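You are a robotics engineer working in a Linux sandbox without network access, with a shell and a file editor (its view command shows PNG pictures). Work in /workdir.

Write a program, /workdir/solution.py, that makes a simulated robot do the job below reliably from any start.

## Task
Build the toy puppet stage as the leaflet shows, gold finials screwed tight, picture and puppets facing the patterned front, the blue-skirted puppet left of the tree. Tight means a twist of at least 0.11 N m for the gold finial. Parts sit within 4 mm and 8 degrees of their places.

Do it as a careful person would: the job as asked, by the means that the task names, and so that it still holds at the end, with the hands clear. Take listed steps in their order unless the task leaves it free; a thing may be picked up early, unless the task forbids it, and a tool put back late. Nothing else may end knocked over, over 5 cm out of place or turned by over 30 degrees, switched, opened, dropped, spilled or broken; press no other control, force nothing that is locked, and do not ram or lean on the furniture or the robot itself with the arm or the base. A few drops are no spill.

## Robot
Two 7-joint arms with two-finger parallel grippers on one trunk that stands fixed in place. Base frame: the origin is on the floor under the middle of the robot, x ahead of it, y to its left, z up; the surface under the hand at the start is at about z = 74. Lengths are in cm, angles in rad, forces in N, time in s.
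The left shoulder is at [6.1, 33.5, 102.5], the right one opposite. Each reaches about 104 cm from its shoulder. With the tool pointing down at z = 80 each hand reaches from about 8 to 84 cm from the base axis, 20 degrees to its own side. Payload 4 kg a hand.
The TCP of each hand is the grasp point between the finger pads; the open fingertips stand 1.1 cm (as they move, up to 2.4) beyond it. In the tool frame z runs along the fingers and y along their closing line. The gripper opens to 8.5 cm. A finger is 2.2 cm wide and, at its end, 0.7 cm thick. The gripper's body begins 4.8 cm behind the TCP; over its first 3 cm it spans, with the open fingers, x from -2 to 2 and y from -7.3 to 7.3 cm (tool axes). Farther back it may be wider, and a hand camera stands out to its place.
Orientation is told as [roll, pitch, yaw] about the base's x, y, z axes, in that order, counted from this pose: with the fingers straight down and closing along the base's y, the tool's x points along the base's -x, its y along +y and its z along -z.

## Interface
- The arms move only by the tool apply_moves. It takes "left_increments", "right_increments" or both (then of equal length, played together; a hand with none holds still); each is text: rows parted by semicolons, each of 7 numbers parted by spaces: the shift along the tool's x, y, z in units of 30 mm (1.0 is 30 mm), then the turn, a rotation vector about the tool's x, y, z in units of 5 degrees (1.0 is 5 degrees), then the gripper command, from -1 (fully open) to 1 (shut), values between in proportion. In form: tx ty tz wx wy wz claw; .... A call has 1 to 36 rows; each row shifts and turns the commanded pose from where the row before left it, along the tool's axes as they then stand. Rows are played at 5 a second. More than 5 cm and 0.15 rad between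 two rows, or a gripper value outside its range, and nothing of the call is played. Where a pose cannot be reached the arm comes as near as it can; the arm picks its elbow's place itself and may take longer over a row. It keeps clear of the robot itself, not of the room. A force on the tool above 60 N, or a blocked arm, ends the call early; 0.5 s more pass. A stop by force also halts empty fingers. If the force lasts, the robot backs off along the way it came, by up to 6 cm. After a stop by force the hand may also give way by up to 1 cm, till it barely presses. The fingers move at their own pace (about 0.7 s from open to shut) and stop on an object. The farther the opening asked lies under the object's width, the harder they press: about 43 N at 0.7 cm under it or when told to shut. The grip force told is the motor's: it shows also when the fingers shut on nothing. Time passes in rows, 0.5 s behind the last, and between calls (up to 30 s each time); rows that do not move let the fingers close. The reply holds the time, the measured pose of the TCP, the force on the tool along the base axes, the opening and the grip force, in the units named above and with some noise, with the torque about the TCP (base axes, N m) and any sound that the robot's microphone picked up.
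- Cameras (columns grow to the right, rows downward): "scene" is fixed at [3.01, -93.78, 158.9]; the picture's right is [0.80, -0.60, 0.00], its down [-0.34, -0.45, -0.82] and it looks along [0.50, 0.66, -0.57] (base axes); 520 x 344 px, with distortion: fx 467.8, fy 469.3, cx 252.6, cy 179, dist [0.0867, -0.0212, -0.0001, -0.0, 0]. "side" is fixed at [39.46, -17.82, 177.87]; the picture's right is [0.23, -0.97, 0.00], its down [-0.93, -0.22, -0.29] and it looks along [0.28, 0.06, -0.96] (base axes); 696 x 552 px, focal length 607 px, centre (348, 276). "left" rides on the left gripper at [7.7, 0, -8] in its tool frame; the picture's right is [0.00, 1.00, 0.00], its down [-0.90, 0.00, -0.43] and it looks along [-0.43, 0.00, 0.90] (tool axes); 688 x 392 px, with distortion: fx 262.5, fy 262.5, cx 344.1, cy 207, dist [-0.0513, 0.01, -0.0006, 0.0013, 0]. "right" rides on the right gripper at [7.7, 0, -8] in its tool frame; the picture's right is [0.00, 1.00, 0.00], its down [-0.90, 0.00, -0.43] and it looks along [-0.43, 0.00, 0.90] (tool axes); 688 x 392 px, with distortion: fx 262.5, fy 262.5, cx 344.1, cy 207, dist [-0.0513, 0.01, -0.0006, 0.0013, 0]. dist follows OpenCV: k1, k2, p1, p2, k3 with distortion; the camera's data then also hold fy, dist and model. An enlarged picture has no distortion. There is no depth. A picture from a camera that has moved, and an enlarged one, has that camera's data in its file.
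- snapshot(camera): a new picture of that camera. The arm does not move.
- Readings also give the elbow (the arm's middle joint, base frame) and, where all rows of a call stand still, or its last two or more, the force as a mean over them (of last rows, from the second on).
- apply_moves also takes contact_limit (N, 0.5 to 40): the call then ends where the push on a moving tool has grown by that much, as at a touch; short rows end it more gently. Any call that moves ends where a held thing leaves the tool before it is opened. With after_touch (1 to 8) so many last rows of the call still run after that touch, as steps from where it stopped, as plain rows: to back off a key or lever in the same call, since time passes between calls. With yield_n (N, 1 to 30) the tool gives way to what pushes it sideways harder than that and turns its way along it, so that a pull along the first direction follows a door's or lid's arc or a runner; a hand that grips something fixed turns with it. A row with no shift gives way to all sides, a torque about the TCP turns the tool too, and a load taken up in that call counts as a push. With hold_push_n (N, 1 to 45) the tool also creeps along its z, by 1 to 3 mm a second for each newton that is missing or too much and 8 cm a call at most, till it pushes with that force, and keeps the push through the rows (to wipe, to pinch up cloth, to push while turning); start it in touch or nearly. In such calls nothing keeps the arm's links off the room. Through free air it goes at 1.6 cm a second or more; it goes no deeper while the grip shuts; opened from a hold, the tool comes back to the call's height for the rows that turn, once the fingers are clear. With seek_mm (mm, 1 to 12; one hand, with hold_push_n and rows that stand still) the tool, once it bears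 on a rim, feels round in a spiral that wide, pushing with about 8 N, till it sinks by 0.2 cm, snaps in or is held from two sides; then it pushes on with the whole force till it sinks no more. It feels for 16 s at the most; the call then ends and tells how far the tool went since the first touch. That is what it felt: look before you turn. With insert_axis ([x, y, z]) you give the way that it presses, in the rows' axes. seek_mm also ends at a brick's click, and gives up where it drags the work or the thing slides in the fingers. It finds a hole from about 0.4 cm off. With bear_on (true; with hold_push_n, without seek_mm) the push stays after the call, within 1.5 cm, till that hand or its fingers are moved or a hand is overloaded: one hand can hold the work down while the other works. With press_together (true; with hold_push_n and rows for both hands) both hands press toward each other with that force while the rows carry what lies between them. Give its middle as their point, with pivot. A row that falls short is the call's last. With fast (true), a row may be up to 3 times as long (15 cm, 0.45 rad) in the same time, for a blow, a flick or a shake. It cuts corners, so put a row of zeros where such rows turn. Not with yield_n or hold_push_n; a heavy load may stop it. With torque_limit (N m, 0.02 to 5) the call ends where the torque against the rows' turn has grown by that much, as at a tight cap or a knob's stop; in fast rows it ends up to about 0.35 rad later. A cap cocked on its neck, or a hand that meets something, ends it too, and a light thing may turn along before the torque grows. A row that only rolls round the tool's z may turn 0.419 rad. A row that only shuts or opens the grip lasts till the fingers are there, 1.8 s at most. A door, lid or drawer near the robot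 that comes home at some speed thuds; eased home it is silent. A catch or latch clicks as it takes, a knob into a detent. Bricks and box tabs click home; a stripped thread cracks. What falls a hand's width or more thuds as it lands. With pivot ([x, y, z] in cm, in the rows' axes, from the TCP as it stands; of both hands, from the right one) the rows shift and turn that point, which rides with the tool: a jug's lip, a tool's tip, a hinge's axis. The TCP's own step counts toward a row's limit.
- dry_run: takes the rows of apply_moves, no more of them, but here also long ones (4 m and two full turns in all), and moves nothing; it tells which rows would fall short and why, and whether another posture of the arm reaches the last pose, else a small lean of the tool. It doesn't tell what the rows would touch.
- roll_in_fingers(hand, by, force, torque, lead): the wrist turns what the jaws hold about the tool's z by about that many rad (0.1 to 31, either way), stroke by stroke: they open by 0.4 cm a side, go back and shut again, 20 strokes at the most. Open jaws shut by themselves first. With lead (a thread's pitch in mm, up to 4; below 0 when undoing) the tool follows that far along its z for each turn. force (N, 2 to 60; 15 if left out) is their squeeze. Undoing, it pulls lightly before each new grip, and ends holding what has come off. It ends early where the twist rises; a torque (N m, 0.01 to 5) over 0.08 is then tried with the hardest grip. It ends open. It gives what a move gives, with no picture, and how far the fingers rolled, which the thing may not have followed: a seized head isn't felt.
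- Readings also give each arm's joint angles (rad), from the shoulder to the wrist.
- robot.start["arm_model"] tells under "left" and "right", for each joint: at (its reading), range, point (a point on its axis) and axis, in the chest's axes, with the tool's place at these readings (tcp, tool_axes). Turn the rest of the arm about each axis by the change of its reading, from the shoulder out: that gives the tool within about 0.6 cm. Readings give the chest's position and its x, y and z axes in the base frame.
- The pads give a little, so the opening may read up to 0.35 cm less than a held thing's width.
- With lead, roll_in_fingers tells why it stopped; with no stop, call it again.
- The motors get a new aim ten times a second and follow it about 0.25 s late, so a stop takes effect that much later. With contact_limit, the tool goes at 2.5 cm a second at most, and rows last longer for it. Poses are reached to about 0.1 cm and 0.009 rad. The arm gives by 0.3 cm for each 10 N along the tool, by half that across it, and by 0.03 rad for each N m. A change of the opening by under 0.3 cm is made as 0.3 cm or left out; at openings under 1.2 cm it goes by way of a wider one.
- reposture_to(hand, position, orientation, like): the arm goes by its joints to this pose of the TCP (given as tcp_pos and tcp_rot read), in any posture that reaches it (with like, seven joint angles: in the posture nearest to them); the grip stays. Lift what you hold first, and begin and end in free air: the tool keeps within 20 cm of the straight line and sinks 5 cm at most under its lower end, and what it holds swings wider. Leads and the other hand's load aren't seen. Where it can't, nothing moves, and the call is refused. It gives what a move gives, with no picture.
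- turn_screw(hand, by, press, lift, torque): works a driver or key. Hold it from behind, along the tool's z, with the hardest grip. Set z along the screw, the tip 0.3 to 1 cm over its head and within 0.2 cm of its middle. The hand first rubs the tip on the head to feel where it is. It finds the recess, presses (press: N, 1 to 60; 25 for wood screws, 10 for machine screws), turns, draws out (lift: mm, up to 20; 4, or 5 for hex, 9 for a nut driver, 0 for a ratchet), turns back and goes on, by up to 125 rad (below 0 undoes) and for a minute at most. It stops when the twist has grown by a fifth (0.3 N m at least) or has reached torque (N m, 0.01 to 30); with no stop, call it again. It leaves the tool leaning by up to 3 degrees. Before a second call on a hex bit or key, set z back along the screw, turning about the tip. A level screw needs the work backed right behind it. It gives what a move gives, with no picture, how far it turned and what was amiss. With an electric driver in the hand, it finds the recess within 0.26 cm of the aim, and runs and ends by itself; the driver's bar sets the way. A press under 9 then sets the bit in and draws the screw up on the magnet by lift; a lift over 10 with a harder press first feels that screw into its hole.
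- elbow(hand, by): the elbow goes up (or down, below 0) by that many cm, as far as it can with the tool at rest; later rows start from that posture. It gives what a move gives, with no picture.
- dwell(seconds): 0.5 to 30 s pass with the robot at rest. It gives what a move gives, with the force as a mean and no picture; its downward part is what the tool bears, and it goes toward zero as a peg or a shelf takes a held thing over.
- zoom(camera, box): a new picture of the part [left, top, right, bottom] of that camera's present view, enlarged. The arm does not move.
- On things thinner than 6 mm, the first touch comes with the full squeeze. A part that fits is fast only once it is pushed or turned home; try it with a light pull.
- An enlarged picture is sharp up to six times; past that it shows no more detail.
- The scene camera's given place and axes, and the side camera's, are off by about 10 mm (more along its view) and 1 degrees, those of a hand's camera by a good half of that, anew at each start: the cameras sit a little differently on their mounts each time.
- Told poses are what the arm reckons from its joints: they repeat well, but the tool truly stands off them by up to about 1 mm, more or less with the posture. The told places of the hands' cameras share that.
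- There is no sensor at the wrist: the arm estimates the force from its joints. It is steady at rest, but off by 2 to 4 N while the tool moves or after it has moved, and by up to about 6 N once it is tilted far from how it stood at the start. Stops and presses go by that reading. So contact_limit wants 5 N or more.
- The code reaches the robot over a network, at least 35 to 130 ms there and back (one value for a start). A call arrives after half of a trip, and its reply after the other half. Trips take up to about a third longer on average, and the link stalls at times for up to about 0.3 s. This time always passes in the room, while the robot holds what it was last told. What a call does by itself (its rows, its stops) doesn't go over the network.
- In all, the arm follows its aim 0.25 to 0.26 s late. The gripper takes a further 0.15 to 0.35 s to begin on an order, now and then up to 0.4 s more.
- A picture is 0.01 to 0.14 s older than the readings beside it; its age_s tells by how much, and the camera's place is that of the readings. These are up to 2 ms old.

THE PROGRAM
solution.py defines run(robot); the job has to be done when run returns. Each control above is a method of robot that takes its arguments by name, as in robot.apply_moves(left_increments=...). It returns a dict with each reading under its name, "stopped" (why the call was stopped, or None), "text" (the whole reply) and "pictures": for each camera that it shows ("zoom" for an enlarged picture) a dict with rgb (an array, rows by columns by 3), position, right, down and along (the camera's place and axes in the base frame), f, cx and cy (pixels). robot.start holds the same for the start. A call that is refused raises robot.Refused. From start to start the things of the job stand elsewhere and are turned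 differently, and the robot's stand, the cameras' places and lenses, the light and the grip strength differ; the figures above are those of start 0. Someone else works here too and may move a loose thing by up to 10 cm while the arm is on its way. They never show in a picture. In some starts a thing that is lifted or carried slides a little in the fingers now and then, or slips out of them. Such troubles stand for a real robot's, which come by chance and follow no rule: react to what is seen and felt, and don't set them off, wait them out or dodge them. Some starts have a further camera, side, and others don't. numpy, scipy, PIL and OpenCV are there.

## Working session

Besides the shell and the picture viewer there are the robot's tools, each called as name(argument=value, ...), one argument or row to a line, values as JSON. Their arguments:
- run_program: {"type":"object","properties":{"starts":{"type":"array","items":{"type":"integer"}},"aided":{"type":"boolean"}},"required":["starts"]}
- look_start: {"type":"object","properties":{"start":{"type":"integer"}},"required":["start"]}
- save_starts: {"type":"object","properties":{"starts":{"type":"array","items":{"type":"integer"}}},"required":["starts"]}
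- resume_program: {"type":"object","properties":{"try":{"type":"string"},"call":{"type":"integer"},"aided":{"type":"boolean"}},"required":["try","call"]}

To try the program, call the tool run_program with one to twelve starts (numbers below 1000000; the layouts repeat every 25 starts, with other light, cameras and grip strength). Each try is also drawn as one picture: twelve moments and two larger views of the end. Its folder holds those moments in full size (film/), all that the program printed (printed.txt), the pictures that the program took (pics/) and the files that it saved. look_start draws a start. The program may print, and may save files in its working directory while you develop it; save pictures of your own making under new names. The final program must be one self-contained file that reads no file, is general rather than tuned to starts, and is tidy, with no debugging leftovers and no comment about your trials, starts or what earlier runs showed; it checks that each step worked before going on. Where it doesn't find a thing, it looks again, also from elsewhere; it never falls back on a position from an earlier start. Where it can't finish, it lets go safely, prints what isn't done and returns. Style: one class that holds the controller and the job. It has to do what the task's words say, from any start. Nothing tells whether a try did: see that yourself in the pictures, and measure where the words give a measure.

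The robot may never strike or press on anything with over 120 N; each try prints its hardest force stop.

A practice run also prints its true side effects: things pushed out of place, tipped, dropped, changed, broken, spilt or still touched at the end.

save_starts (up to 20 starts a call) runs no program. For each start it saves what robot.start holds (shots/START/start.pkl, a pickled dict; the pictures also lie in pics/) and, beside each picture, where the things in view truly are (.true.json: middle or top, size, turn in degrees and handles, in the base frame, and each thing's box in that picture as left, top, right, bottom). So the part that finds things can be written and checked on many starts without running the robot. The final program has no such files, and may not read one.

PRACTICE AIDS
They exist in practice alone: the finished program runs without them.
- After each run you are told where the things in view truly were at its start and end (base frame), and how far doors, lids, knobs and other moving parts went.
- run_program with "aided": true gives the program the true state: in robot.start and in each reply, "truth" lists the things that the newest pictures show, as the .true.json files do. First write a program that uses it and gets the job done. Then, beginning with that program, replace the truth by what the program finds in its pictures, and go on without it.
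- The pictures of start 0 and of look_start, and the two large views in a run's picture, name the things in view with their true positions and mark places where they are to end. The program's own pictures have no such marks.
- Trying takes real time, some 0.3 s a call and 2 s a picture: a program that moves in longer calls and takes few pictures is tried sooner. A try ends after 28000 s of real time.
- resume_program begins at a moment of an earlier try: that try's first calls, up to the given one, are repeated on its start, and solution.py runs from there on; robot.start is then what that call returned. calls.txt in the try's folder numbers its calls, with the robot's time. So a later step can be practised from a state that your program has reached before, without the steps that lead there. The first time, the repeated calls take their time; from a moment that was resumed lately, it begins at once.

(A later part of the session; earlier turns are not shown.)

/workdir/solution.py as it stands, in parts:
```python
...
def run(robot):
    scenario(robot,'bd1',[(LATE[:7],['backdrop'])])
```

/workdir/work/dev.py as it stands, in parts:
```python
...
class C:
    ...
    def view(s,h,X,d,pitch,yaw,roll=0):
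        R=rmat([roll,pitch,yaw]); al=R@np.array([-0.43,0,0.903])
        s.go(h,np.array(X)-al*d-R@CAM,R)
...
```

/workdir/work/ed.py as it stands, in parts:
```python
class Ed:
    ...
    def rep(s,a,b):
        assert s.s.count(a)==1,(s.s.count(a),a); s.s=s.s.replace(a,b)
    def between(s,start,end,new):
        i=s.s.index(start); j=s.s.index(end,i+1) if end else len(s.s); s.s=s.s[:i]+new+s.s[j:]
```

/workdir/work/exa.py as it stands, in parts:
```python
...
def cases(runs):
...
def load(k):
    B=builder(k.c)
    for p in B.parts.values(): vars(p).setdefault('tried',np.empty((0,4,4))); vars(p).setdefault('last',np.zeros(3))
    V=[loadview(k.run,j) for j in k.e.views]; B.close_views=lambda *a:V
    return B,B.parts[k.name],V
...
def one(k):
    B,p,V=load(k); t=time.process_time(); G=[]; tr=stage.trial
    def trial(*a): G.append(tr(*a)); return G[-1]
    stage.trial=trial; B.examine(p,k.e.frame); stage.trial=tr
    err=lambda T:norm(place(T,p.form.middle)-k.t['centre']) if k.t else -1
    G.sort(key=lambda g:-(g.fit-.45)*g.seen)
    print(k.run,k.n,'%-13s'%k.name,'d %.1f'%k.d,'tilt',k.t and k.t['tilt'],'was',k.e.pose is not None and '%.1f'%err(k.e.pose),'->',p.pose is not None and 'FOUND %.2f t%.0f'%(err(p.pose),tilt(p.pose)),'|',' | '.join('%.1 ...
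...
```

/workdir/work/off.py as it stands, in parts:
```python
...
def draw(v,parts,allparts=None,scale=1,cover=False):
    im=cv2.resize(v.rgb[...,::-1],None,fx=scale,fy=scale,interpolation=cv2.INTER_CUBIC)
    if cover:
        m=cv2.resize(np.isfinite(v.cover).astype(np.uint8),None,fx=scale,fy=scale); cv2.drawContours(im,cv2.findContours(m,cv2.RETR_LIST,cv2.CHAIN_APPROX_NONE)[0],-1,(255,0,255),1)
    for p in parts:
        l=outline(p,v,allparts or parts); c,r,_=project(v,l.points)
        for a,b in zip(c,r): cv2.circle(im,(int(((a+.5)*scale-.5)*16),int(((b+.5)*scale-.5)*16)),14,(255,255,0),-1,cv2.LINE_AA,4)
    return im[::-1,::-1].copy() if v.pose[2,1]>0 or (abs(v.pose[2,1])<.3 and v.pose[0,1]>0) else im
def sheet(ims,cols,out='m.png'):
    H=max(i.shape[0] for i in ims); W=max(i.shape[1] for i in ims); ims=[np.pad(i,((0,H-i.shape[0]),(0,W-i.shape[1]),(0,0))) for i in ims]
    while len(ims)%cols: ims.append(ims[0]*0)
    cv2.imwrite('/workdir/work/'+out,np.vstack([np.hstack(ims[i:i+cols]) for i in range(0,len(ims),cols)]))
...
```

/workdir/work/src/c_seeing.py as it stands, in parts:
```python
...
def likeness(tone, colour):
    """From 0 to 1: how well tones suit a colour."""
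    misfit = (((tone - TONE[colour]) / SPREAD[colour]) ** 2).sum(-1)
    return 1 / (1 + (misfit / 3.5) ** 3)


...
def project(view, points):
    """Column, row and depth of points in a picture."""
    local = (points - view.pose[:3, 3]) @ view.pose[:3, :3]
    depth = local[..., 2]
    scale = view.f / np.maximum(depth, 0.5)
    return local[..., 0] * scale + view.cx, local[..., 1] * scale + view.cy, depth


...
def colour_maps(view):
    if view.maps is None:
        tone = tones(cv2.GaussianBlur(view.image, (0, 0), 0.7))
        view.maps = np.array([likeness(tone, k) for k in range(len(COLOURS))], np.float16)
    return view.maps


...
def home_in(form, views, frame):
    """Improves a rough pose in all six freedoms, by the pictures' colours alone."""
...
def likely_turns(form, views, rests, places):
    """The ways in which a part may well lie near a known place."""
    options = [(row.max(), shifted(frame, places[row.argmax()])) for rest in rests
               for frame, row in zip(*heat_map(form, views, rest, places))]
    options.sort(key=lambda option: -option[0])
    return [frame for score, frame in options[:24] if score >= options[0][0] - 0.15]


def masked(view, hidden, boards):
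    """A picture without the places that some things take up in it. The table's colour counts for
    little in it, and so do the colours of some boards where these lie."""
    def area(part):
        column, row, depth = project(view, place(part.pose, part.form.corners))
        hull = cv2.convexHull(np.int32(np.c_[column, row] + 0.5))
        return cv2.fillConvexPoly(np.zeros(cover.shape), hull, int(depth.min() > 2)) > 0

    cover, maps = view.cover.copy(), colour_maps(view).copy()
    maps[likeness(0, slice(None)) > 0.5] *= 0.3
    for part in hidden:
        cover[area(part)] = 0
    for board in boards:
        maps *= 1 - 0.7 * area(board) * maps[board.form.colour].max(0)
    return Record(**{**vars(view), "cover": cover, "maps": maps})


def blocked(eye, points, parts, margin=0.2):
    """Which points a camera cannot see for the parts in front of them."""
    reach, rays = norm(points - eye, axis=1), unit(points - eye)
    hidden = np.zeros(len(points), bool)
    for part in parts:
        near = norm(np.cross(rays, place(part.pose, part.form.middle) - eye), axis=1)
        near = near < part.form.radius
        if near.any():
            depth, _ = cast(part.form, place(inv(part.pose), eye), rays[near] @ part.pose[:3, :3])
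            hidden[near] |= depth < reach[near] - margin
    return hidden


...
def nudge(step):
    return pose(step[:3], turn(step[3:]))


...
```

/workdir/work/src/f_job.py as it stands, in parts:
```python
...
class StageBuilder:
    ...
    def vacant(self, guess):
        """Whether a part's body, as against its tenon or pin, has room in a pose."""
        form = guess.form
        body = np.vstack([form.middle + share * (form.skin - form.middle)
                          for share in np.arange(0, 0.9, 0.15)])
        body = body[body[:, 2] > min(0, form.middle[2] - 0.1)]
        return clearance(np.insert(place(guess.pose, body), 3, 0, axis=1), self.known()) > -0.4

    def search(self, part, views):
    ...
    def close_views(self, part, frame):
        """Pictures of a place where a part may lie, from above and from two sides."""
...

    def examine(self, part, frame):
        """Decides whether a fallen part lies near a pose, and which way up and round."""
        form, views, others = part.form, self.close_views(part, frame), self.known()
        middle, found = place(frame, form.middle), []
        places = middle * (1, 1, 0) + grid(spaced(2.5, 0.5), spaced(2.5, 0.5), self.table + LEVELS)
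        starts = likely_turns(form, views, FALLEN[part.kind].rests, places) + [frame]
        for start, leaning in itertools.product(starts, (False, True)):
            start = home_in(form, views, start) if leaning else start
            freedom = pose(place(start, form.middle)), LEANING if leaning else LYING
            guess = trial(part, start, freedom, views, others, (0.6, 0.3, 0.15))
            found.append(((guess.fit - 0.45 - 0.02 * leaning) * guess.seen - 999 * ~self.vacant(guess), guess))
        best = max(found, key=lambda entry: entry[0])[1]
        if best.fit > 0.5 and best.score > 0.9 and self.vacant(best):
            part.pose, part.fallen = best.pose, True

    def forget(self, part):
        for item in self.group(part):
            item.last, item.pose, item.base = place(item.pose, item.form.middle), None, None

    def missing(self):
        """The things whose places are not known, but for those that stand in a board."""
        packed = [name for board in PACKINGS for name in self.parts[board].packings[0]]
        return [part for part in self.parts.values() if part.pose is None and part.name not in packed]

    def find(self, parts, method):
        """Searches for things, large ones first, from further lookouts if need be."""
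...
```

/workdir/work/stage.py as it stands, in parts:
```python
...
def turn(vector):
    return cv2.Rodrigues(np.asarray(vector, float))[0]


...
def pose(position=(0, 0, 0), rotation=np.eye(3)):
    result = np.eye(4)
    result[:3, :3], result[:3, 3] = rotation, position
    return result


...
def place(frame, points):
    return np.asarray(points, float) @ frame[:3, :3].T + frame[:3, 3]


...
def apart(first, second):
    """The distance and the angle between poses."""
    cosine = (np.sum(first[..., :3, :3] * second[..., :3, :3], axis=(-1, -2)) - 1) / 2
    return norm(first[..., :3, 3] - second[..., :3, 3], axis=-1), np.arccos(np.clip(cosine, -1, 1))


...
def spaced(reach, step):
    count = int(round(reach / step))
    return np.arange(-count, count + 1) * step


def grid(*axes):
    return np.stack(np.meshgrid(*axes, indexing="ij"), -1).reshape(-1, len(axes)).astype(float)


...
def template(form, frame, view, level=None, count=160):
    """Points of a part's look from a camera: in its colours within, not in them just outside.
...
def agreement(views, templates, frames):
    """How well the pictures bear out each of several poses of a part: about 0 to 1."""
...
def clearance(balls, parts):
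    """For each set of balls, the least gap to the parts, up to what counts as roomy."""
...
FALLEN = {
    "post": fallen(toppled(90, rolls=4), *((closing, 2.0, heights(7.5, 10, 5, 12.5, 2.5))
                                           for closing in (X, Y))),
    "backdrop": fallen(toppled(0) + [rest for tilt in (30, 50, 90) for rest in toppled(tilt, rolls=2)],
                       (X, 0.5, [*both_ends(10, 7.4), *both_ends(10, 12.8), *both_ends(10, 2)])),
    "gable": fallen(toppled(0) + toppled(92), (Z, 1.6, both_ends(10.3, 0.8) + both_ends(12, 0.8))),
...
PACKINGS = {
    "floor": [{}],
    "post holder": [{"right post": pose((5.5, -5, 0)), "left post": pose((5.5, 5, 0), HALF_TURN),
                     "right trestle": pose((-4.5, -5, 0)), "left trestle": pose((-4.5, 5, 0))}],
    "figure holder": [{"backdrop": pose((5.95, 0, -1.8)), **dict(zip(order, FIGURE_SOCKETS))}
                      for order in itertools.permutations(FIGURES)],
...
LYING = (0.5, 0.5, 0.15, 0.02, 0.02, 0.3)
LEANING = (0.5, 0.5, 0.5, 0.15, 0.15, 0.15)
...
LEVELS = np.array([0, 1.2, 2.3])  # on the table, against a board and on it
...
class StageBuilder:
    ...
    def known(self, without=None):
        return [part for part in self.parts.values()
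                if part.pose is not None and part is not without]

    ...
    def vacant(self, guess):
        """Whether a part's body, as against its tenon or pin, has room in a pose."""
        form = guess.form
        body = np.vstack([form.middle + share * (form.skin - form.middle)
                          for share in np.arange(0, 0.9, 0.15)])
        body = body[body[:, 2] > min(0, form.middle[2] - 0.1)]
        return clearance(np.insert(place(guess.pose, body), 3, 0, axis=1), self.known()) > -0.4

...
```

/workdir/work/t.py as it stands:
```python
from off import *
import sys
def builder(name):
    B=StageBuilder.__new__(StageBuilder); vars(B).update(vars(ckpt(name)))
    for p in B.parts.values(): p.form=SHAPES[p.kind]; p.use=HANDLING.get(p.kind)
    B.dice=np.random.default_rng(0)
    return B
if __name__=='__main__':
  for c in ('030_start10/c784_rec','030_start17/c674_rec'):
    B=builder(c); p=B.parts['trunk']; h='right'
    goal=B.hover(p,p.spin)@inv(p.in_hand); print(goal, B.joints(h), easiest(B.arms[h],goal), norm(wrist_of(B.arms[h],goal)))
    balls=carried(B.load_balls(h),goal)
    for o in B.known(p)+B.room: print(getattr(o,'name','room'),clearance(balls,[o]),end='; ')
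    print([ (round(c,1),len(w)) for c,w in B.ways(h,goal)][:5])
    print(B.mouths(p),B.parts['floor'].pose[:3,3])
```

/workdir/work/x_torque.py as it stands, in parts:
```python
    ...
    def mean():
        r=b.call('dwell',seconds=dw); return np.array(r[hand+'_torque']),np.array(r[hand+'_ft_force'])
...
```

```bash
cd /workdir/work; export OMP_NUM_THREADS=1 OPENBLAS_NUM_THREADS=1; cat > t26.py <<'E'
from exa import *
ims=[]
for k in cases(['050']):
    if (k.run[-3:],k.n) not in(('705',182),('721',166),('700',225)): continue
    B,p,V=load(k); known=B.known()
    R=turn(np.radians(k.t['yaw']+90)*Z)@turn(-np.radians(k.t['tilt'])*Y); T=pose(k.t['centre'],R)@pose(-p.form.middle)
    g=trial(p,T,(pose(place(T,p.form.middle)),LEANING),V,known,(.6,.3,.15))
    print(k.run,len(V),'score %.2f fit %.2f seen %.0f'%(g.score,g.fit,g.seen),B.vacant(g),[agreement([m],[template(p.form,T,m)],T[None]).round(2) for m in V])
    for v in V[-4:]: ims.append(cv2.resize(draw(v,[g],known+[g],1),(480,272)))
sheet(ims,4)
E
python t26.py
```

```text
050_start700 4 score 1.24 fit 0.67 seen 207 True [array([0.6]), array([0.16]), array([0.39]), array([0.63])]
050_start705 4 score 1.01 fit 0.67 seen 211 True [array([0.35]), array([0.08]), array([0.4]), array([0.49])]
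050_start721 4 score 1.07 fit 0.75 seen 225 True [array([0.46]), array([0.39]), array([0.24]), array([0.33])]
```

View /workdir/work/m.png

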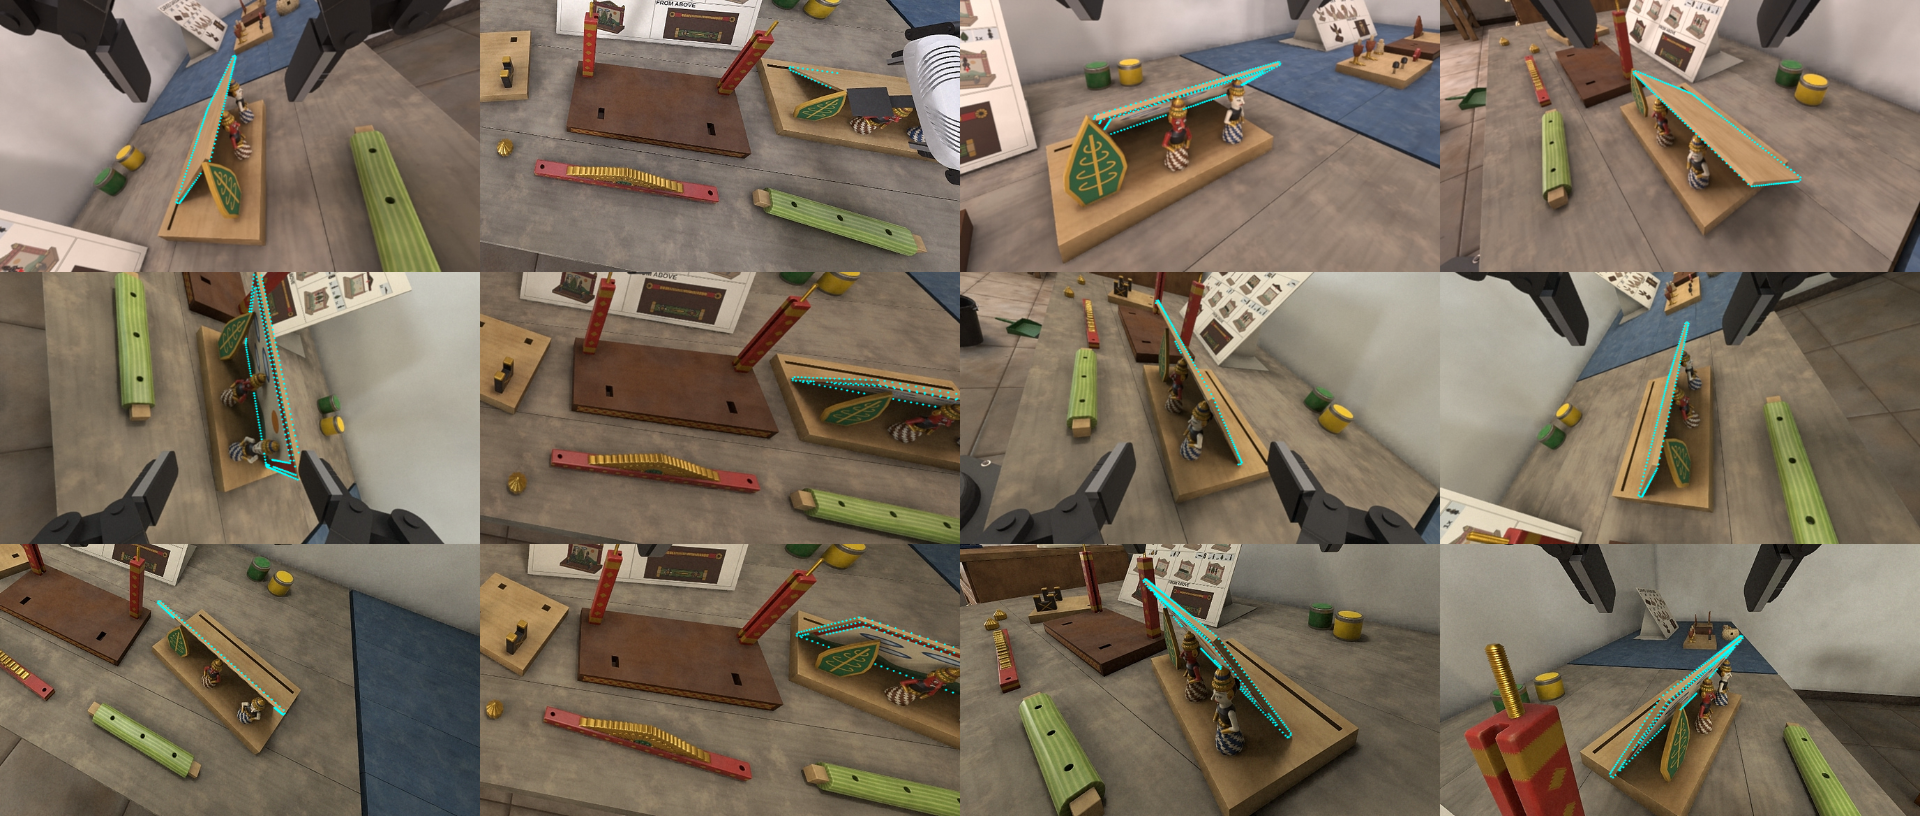

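```bash
cd /workdir/work; export OMP_NUM_THREADS=1 OPENBLAS_NUM_THREADS=1; python - <<'E'
from ed import Ed
with Ed('src/c_seeing.py') as e:
    e.between('def masked(','def blocked(','''def masked(view, hidden, boards):
    """A picture without the places that some things take up in it, and without some boards' edges.
    The table's colour counts for little in it, and so do the boards' colours where these lie."""
    cover, maps = view.cover.copy(), colour_maps(view).copy()
    maps[likeness(0, slice(None)) > 0.5] *= 0.3
    for part in hidden + boards:
        column, row, depth = project(view, place(part.pose, part.form.ends))
        ends = np.int32(np.dstack([column, row]) + 0.5)
        hull = cv2.convexHull(ends.reshape(-1, 2))
        if depth.min() > 2 and part.name in PACKINGS:
            area = cv2.fillConvexPoly(np.zeros(cover.shape), hull, 1)
            maps *= 1 - 0.7 * area * maps[part.form.colour].max(0)
            cv2.polylines(cover, list(ends), False, 0, int(0.4 * view.f / depth.mean()) + 1)
        elif depth.min() > 2:
            cv2.fillConvexPoly(cover, hull, 0)
    return Record(**{**vars(view), "cover": cover, "maps": maps})


''')
with Ed('src/f_job.py') as e:
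    e.between('    def examine(','    def forget(','''    def examine(self, part, frame):
        """Decides whether a fallen part lies near a pose, and which way up and round."""
        def fitted(start, spreads, reaches=(0.6, 0.3, 0.15)):
            guess = trial(part, start, (pose(place(start, form.middle)), spreads), views, others, reaches)
            guess.vacant = self.vacant(guess)
            guess.merit = (guess.fit - 0.45 - 0.02 * (spreads is LEANING) - 0.3 * ~guess.vacant) * guess.seen
            return guess

        form, others, middle = part.form, self.known(), place(frame, part.form.middle)
        boards = [item for item in others if item.name in PACKINGS]
        views = [masked(view, [], boards) for view in self.close_views(part, frame)]
        places = middle * (1, 1, 0) + grid(spaced(2.5, 0.5), spaced(2.5, 0.5), self.table + LEVELS)
        found = []
        for start in likely_turns(form, views, FALLEN[part.kind].rests, places) + [frame]:
            found += [fitted(start, LYING), fitted(home_in(form, views, start), LEANING)]
        for step in self.dice.normal(size=(80, 6)) * (self.dice.random((80, 6)) < 0.5):
            found.sort(key=lambda guess: -guess.merit)
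            jolt = pose(form.middle) @ nudge(step * np.repeat([0.12 * form.radius, 0.15], 3))
            found.append(fitted(found[0].pose @ jolt @ pose(-form.middle), LEANING,
                                (0.1 * form.radius + 0.3, 0.6, 0.3, 0.15)))
        best = max(found, key=lambda guess: guess.merit)
        if best.fit > 0.5 and best.score > 0.8 and best.vacant:
            part.pose, part.fallen = best.pose, True

''')
s=open('exa.py').read()
s=s.replace("G.sort(key=lambda g:-(g.fit-.45)*g.seen)","G.sort(key=lambda g:-g.merit); D=[]\n    for g in G:\n        if all(np.dot(apart(g.pose,h.pose),(1,8))>1.5 for h in D): D.append(g)\n    G=D")
open('exa.py','w').write(s)
E
sh mk.sh; (timeout 570 python exa.py 050 7.55 1 > r1.txt & timeout 570 python exa.py 050 7.55 0 > r2.txt; wait); cat r1.txt r2.txt | sort
```

```text
050_start700 177 backdrop      d 5.8 tilt 52 was False -> FOUND 0.18 t52 | 0.2 t52 1.00/0.70/256 | 2.2 t55 0.85/0.61/248 | 1.5 t52 0.78/0.54/253 17s
050_start700 225 backdrop      d 4.8 tilt 52 was False -> FOUND 0.17 t52 | 0.2 t52 1.01/0.67/187 | 6.0 t90 0.82/0.66/20X | 1.7 t62 0.80/0.43/176 17s
050_start701 195 backdrop      d 6.9 tilt 1 was False -> False | 15.6 t124 0.42/0.38/12 | 17.2 t122 0.41/0.36/10 | 15.1 t119 0.37/0.32/10 17s
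050_start702 173 backdrop      d 2.7 tilt 88 was 0.2 -> FOUND 0.17 t88 | 0.2 t88 1.68/0.84/213 | 0.2 t92 1.68/0.84/211 | 2.4 t88 1.13/0.50/215 14s
050_start703 194 backdrop      d 5.3 tilt 1 was 0.2 -> FOUND 0.24 t1 | 0.2 t1 1.22/0.80/397 | 2.6 t2 0.79/0.53/416 | 2.9 t1 0.82/0.54/361 21s
050_start704 167 backdrop      d 7.5 tilt 0 was False -> FOUND 9.68 t92 | 9.7 t92 0.89/0.76/74 | 10.7 t83 0.87/0.74/60 | 10.0 t90 0.94/0.80/25 16s
050_start704 173 backdrop      d 7.3 tilt 0 was False -> False | 10.6 t90 0.19/0.09/77 | 11.6 t102 0.17/0.09/75 | 12.2 t105 0.16/0.08/80 17s
050_start704 213 backdrop      d 7.2 tilt 0 was False -> False | 7.2 t4 0.52/0.41/178 | 7.0 t1 0.51/0.39/148 | 7.5 t1 0.47/0.36/145 18s
050_start704 220 backdrop      d 7.0 tilt 0 was False -> FOUND 0.26 t0 | 0.3 t0 1.20/0.82/283 | 2.1 t1 0.97/0.64/287 | 1.2 t4 0.86/0.62/223 18s
050_start704 259 backdrop      d 6.4 tilt 0 was False -> FOUND 0.18 t0 | 0.2 t0 1.13/0.76/401 | 9.5 t91 0.82/0.68/57 | 1.5 t13 0.66/0.48/413 18s
050_start704 282 backdrop      d 7.4 tilt 0 was False -> False | 6.9 t6 0.44/0.37/137 | 1.3 t12 0.35/0.35/133 | 7.1 t7 0.39/0.31/121 16s
050_start704 304 backdrop      d 7.5 tilt 0 was False -> FOUND 11.09 t90 | 11.1 t90 0.94/0.80/64 | 11.6 t90 0.73/0.73/50 | 11.1 t100 0.72/0.68/51 15s
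050_start704 372 backdrop      d 6.0 tilt 41 was 0.4 -> FOUND 0.39 t41 | 0.4 t41 0.98/0.64/175 | 1.2 t52 0.92/0.56/150 | 0.5 t42 0.89/0.56/129 17s
050_start705 176 backdrop      d 6.3 tilt 37 was False -> FOUND 8.62 t89 | 8.6 t89 1.03/0.83/94 | 9.8 t90 1.01/0.85/34 | 10.7 t92 0.88/0.71/52 15s
050_start705 182 backdrop      d 3.0 tilt 37 was 2.0 -> FOUND 0.23 t37 | 0.2 t37 0.88/0.67/199 | 2.0 t37 0.76/0.60/158 | 2.6 t47 0.60/0.54/163 15s
050_start707 167 backdrop      d 0.1 tilt 0 was 0.1 -> FOUND 0.13 t0 | 0.1 t0 1.17/0.73/508 | 0.8 t1 0.74/0.51/438 | 1.9 t1 0.76/0.49/433 15s
050_start721 166 backdrop      d 3.9 tilt 33 was 3.8 -> FOUND 0.12 t33 | 0.1 t33 1.00/0.76/212 | 3.2 t45 0.91/0.68/167 | 1.6 t45 1.01/0.68/169 17s
```

```bash
cd /workdir/work; export OMP_NUM_THREADS=1 OPENBLAS_NUM_THREADS=1; cat > t26.py <<'E'
from exa import *
ims=[]
for k in cases(['050']):
    if (k.run[-3:],k.n) not in(('705',176),('704',167),('704',304)): continue
    B,p,V=load(k); known=B.known(); B.examine(p,k.e.frame); print(place(p.pose,p.form.middle),p.pose[2])
    boards=[q for q in known if q.name in PACKINGS]
    for v in V[-4:]:
        m=masked(v,[],boards); m.rgb=m.rgb.copy(); m.rgb[m.cover==0]//=2
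        ims.append(cv2.resize(draw(m,[p],known+[p],1),(480,272)))
sheet(ims,4)
E
python t26.py
```

```text
[ 61.413 -46.071  74.064] [ 0.999  0.026 -0.027 74.273]
[ 62.21  -47.56   73.022] [ 1.    -0.015  0.007 72.978]
[ 62.327 -42.656  73.906] [ 0.999 -0.028  0.023 73.746]
```

View /workdir/work/m.png

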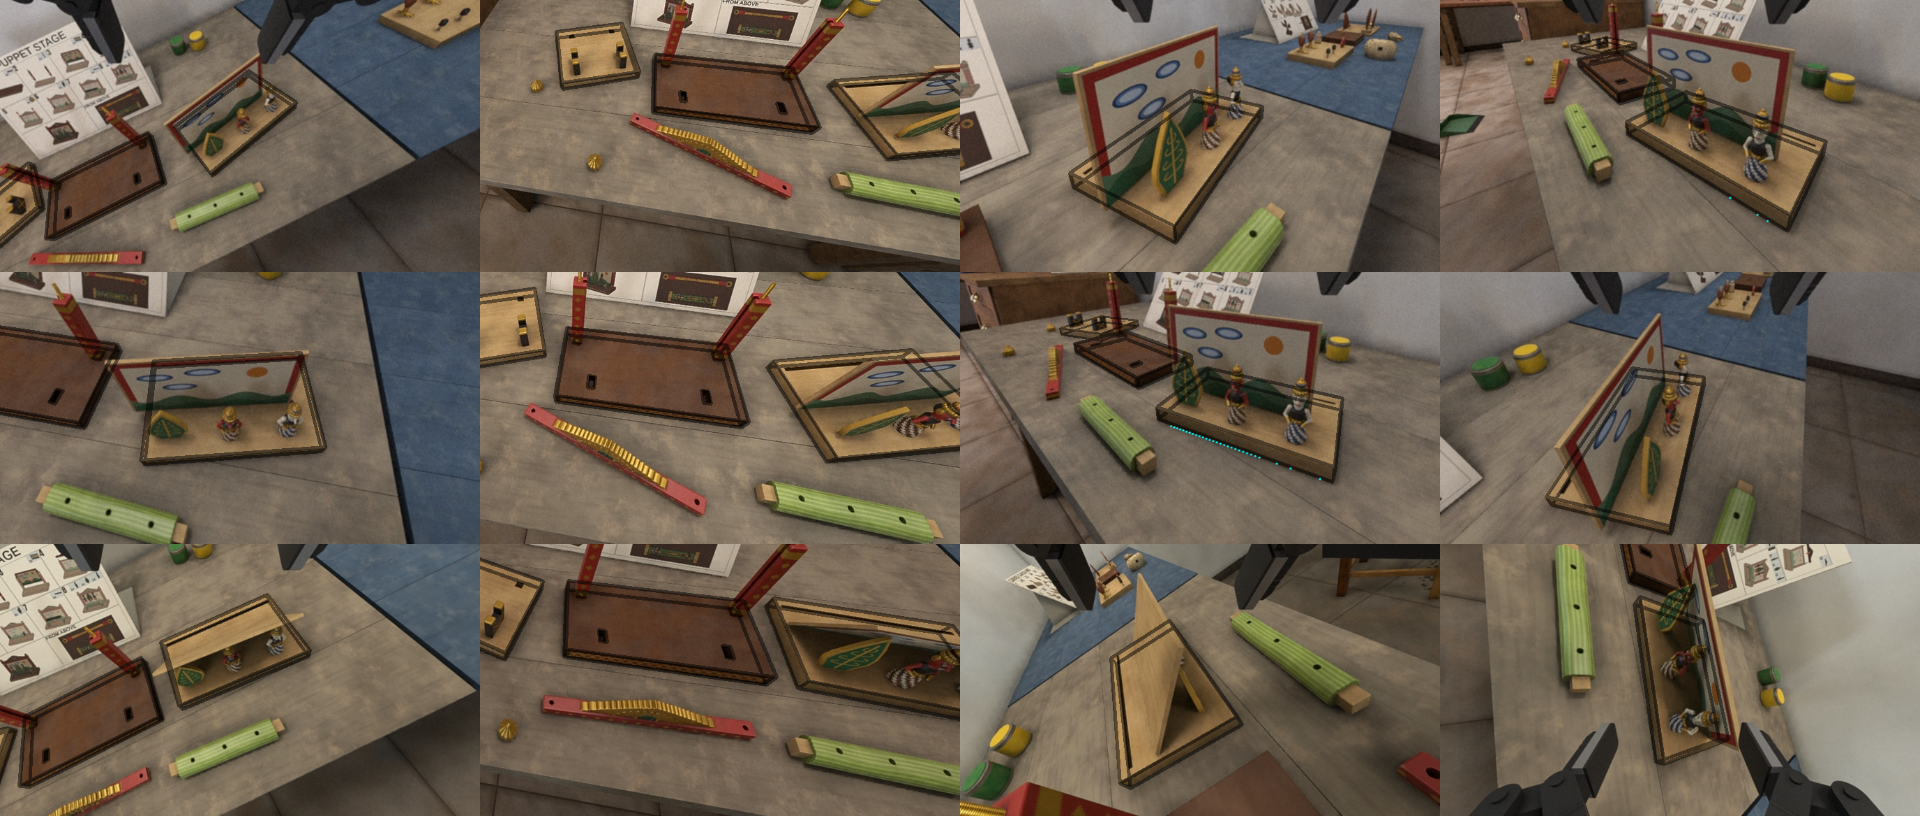

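```bash
cd /workdir/work; export OMP_NUM_THREADS=1 OPENBLAS_NUM_THREADS=1; python - <<'E'
from ed import Ed
with Ed('src/f_job.py') as e:
    e.rep('''        body = body[body[:, 2] > min(0, form.middle[2] - 0.1)]
        return clearance(np.insert(place(guess.pose, body), 3, 0, axis=1), self.known()) > -0.4
''','''        body = place(guess.pose, body[body[:, 2] > min(0, form.middle[2] - 0.1)]) + 0.7 * Z
        return min(clearance(np.insert(body, 3, 0.1, axis=1), self.known()) + 0.5,
                   body[:, 2].min() - self.table - 0.4) > 0
''')
    e.rep("guess.vacant = self.vacant(guess)","guess.vacant = self.vacant(guess)")
E
sh mk.sh; (timeout 570 python exa.py 050 8.05 1 > r1.txt & timeout 570 python exa.py 050 8.05 0 > r2.txt; wait); cat r1.txt r2.txt | sort
```

```text
050_start700 177 backdrop      d 5.8 tilt 52 was False -> FOUND 0.18 t52 | 0.2 t52 1.00/0.70/256 | 2.2 t55 0.85/0.61/248 | 1.5 t52 0.78/0.54/253 18s
050_start700 202 backdrop      d 7.6 tilt 52 was False -> FOUND 0.16 t52 | 0.2 t52 1.07/0.71/164 | 1.4 t52 0.90/0.62/111 | 2.3 t52 0.88/0.58/115 17s
050_start700 219 backdrop      d 7.8 tilt 52 was False -> FOUND 0.09 t52 | 0.1 t52 1.08/0.69/173 | 1.1 t52 0.92/0.61/134 | 2.5 t55 0.83/0.54/181 18s
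050_start700 225 backdrop      d 4.8 tilt 52 was False -> FOUND 0.17 t52 | 0.2 t52 1.01/0.67/187 | 1.0 t52 0.66/0.55/125 | 3.3 t56 0.70/0.52/113 18s
050_start701 195 backdrop      d 6.9 tilt 1 was False -> False | 6.8 t51 0.41/0.30/88 | 7.0 t51 0.36/0.28/91 | 6.5 t51 0.32/0.24/76 18s
050_start702 173 backdrop      d 2.7 tilt 88 was 0.2 -> FOUND 0.17 t88 | 0.2 t88 1.68/0.84/213 | 0.2 t92 1.68/0.84/211 | 0.9 t80 1.24/0.51/203 14s
050_start703 194 backdrop      d 5.3 tilt 1 was 0.2 -> FOUND 0.24 t1 | 0.2 t1 1.22/0.80/397 | 2.6 t2 0.79/0.53/416 | 2.9 t1 0.82/0.54/361 21s
050_start704 167 backdrop      d 7.5 tilt 0 was False -> False | 6.6 t50 0.41/0.30/68 | 6.3 t55 0.32/0.22/58 | 10.2 t75 0.52/0.41/43X 19s
050_start704 173 backdrop      d 7.3 tilt 0 was False -> False | 7.1 t53 0.53/0.42/122 | 7.2 t53 0.52/0.41/121 | 8.5 t53 0.50/0.38/138 18s
050_start704 190 backdrop      d 7.6 tilt 0 was False -> False | 0.3 t1 0.52/0.56/106 | 1.5 t2 0.47/0.50/100 | 0.7 t4 0.45/0.48/123 18s
050_start704 213 backdrop      d 7.2 tilt 0 was False -> False | 7.2 t4 0.52/0.41/178 | 7.0 t1 0.51/0.39/148 | 7.5 t1 0.47/0.36/145 19s
050_start704 220 backdrop      d 7.0 tilt 0 was False -> FOUND 0.26 t0 | 0.3 t0 1.20/0.82/283 | 2.1 t1 0.97/0.64/287 | 1.2 t4 0.86/0.62/223 21s
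050_start704 259 backdrop      d 6.4 tilt 0 was False -> FOUND 0.18 t0 | 0.2 t0 1.13/0.76/401 | 1.5 t13 0.66/0.48/413 | 2.0 t0 0.69/0.48/408 20s
050_start704 265 backdrop      d 7.9 tilt 0 was False -> False | 8.2 t2 0.41/0.37/151 | 8.7 t4 0.35/0.34/145 | 6.9 t8 0.40/0.34/159 20s
050_start704 282 backdrop      d 7.4 tilt 0 was False -> False | 11.5 t83 0.43/0.37/112 | 12.1 t84 0.40/0.32/107 | 11.2 t91 0.38/0.30/116 17s
050_start704 304 backdrop      d 7.5 tilt 0 was False -> False | 10.7 t91 0.93/0.81/17X | 11.4 t90 0.78/0.78/26X | 10.7 t83 0.61/0.46/1X 18s
050_start704 372 backdrop      d 6.0 tilt 41 was 0.4 -> FOUND 0.39 t41 | 0.4 t41 0.98/0.64/175 | 1.2 t52 0.92/0.56/150 | 0.5 t42 0.89/0.56/129 19s
050_start705 176 backdrop      d 6.3 tilt 37 was False -> FOUND 0.20 t37 | 0.2 t37 0.93/0.66/229 | 2.0 t47 0.79/0.55/200 | 3.1 t47 0.75/0.55/199 19s
050_start705 182 backdrop      d 3.0 tilt 37 was 2.0 -> FOUND 0.23 t37 | 0.2 t37 0.88/0.67/199 | 2.0 t37 0.76/0.60/158 | 2.6 t47 0.60/0.54/163 16s
050_start707 167 backdrop      d 0.1 tilt 0 was 0.1 -> FOUND 0.13 t0 | 0.1 t0 1.17/0.73/508 | 0.8 t1 0.74/0.51/438 | 1.9 t1 0.76/0.49/433 15s
050_start720 162 backdrop      d 7.8 tilt 0 was False -> False | 7.7 t1 0.46/0.34/156 | 7.4 t3 0.37/0.28/126 | 6.8 t5 0.37/0.28/129 18s
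050_start720 184 backdrop      d 7.9 tilt 0 was False -> False | 11.1 t90 0.14/0.07/57 | 8.3 t1 0.36/0.25/121 | 12.0 t93 0.18/0.11/71 17s
050_start720 251 backdrop      d 7.9 tilt 0 was False -> False | 12.6 t92 0.45/0.34/112 | 13.8 t95 0.36/0.31/110 | 11.8 t91 0.24/0.14/75 17s
050_start721 166 backdrop      d 3.9 tilt 33 was 3.8 -> FOUND 0.12 t33 | 0.1 t33 1.00/0.76/212 | 3.2 t45 0.91/0.68/167 | 1.6 t45 1.01/0.68/169 18s
```

```bash
cd /workdir/work; export OMP_NUM_THREADS=1 OPENBLAS_NUM_THREADS=1; (timeout 570 python exa.py 039 4 1 > r1.txt & timeout 570 python exa.py 039 4 0 > r2.txt; wait); cat r1.txt r2.txt | sort | cut -c1-190
```

```text
039_start301 337 right trestle d 1.6 tilt 0 was False -> False | 0.4 t1 1.30/0.79/56X | 1.6 t3 0.62/0.51/23X | 0.9 t179 0.63/0.44/19X 10s
039_start301 427 right trestle d 2.6 tilt 0 was False -> False | 1.3 t178 0.65/0.55/14X | 1.6 t173 0.61/0.51/15X | 0.7 t178 0.71/0.60/24X 10s
039_start301 565 left trestle  d 0.3 tilt 90 was 0.2 -> FOUND 0.16 t90 | 0.2 t90 1.43/0.78/95X | 0.5 t88 0.98/0.58/87X 6s
039_start302 378 left trestle  d 0.2 tilt 180 was 0.2 -> FOUND 0.16 t179 | 0.2 t179 1.29/0.75/113X | 0.2 t179 1.29/0.75/113X | 0.4 t177 0.87/0.48/106X 9s
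039_start302 478 trunk         d 0.1 tilt 180 was 0.1 -> FOUND 0.08 t180 | 0.1 t180 1.64/0.80/184X | 0.1 t180 1.64/0.80/184X | 0.1 t0 1.57/0.74/207X 12s
039_start302 636 blue puppet   d 0.2 tilt 93 was 0.2 -> FOUND 0.18 t94 | 0.2 t94 0.95/0.62/78X | 0.2 t94 0.85/0.55/77X | 0.2 t94 0.80/0.52/79X 13s
039_start303 122 left post     d 1.2 tilt 90 was 0.1 -> FOUND 0.12 t90 | 0.1 t90 1.36/0.75/166X | 0.1 t90 1.28/0.72/152X | 0.1 t90 1.27/0.65/202X 11s
039_start303 300 gable         d 0.2 tilt 0 was 0.1 -> FOUND 0.09 t0 | 0.1 t0 1.45/0.78/214X | 0.1 t0 1.45/0.78/214X | 0.8 t9 0.99/0.51/220X 8s
039_start303 443 right finial  d 0.1 tilt 0 was 0.1 -> FOUND 0.12 t0 | 0.1 t0 1.69/0.83/35X | 0.1 t0 1.69/0.83/35X | 0.1 t0 1.69/0.83/35X 8s
039_start303 535 left finial   d 0.8 tilt 128 was 0.2 -> FOUND 0.94 t52 | 0.9 t52 1.44/0.71/34X | 1.0 t51 1.45/0.71/34X | 1.0 t53 1.40/0.71/34X 8s
039_start304 465 left trestle  d 0.8 tilt 90 was 0.1 -> FOUND 0.06 t90 | 0.1 t90 1.29/0.76/122X | 0.6 t90 0.97/0.53/125X | 0.2 t90 0.90/0.47/117X 7s
039_start304 557 trunk         d 0.2 tilt 180 was 0.2 -> FOUND 0.17 t180 | 0.2 t180 1.48/0.72/169X | 0.2 t180 1.48/0.72/169X | 0.2 t0 1.42/0.66/191X 14s
039_start304 989 blue puppet   d 0.3 tilt 93 was 0.1 -> FOUND 0.05 t93 | 0.0 t93 1.02/0.64/114X | 0.1 t93 0.93/0.59/111X | 0.1 t94 0.95/0.58/110X 11s
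039_start306 385 right trestle d 0.6 tilt 65 was 0.1 -> FOUND 0.07 t64 | 0.1 t64 1.36/0.78/76X | 0.7 t63 0.83/0.46/66X | 1.2 t87 0.61/0.32/61X 8s
039_start307 314 right trestle d 0.3 tilt 90 was 0.2 -> FOUND 0.15 t90 | 0.1 t90 1.35/0.76/129X | 0.6 t90 0.98/0.48/120X | 0.3 t92 0.75/0.37/118X 7s
039_start307 453 trunk         d 0.1 tilt 0 was 0.1 -> FOUND 0.07 t0 | 0.1 t0 1.66/0.83/196X | 0.1 t0 1.66/0.83/196X | 0.1 t180 1.65/0.82/174X 13s
039_start307 560 tree          d 1.2 tilt 109 was 0.1 -> FOUND 0.11 t109 | 0.1 t109 1.33/0.85/117 | 0.5 t105 0.94/0.62/113 | 0.5 t117 0.79/0.58/91 11s
039_start307 660 blue puppet   d 0.2 tilt 0 was 0.3 -> FOUND 0.26 t0 | 0.3 t0 1.15/0.70/90X | 0.5 t23 0.45/0.32/73X | 0.6 t9 0.55/0.33/77X 14s
039_start308 293 gable         d 0.1 tilt 95 was 0.1 -> FOUND 0.11 t94 | 0.1 t94 1.45/0.77/271X | 1.3 t110 0.55/0.32/246X | 1.9 t90 0.57/0.33/264 7s
039_start308 530 trunk         d 0.4 tilt 48 was 0.2 -> FOUND 0.18 t45 | 0.2 t45 1.60/0.78/181X | 0.2 t46 1.58/0.76/180X | 0.2 t134 1.59/0.77/170X 14s
039_start309 284 gable         d 0.1 tilt 0 was 0.1 -> FOUND 0.10 t1 | 0.1 t1 1.45/0.76/231X | 0.1 t1 1.45/0.76/231X | 0.9 t11 1.05/0.51/234X 9s
039_start309 396 right finial  d 0.2 tilt 90 was 0.1 -> FOUND 0.08 t89 | 0.1 t89 1.66/0.82/35X | 0.1 t89 1.66/0.82/35X | 0.1 t89 1.65/0.82/35X 7s
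039_start309 478 left finial   d 0.2 tilt 0 was 0.2 -> FOUND 0.16 t0 | 0.2 t0 1.67/0.83/34X | 0.2 t0 1.67/0.83/34X | 0.2 t0 1.67/0.83/34X 8s
039_start309 79 right post    d 0.1 tilt 90 was 0.1 -> FOUND 0.05 t90 | 0.1 t90 1.53/0.77/209X | 0.1 t90 1.44/0.71/196X | 0.1 t90 1.34/0.64/259X 13s
039_start311 140 left post     d 1.6 tilt 101 was 0.1 -> FOUND 0.08 t101 | 0.1 t101 1.48/0.78/228X | 1.1 t79 1.38/0.73/229X | 0.1 t101 1.40/0.75/184X 16s
039_start311 367 gable         d 0.1 tilt 0 was 0.2 -> FOUND 0.17 t0 | 0.2 t0 1.41/0.74/282X | 0.2 t0 1.41/0.74/282X | 1.9 t4 0.98/0.50/267X 8s
039_start311 472 right finial  d 0.5 tilt 128 was 0.1 -> FOUND 0.06 t127 | 0.1 t127 1.71/0.84/35X | 0.1 t127 1.70/0.84/35X | 0.1 t127 1.70/0.84/35X 9s
039_start311 554 left finial   d 0.2 tilt 0 was 0.2 -> FOUND 0.16 t0 | 0.2 t0 1.66/0.83/26X | 0.2 t0 1.66/0.83/26X | 0.2 t0 1.66/0.83/26X 7s
039_start314 311 right trestle d 2.5 tilt 0 was False -> False | 1.0 t177 0.75/0.57/15X | 1.9 t166 0.59/0.50/11X | 1.1 t179 0.76/0.54/14X 10s
039_start314 614 left trestle  d 0.1 tilt 90 was 0.1 -> FOUND 0.11 t90 | 0.1 t90 1.35/0.79/108X | 0.6 t90 0.78/0.52/97X 7s
039_start316 301 gable         d 0.2 tilt 0 was 0.3 -> FOUND 0.27 t1 | 0.3 t1 1.55/0.81/237X | 0.3 t1 1.53/0.81/236X | 2.7 t99 1.06/0.57/216X 8s
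039_start316 440 right finial  d 0.2 tilt 0 was 0.1 -> FOUND 0.10 t0 | 0.1 t0 1.66/0.81/35X | 0.1 t0 1.66/0.81/35X | 0.1 t0 1.66/0.81/35X 9s
039_start316 524 left finial   d 0.8 tilt 180 was 0.2 -> FOUND 0.12 t180 | 0.1 t180 1.61/0.80/31X | 0.1 t180 1.62/0.80/31X | 0.1 t179 1.61/0.80/31X 8s
039_start316 92 right post    d 0.2 tilt 89 was 0.1 -> FOUND 0.15 t88 | 0.2 t88 1.45/0.77/155X | 0.1 t88 1.30/0.69/163X | 1.2 t91 1.31/0.70/150X 12s
039_start323 245 gable         d 0.1 tilt 0 was 0.1 -> FOUND 0.11 t0 | 0.1 t0 1.60/0.82/245X | 0.1 t0 1.60/0.82/245X | 1.6 t4 1.25/0.61/246X 8s
```

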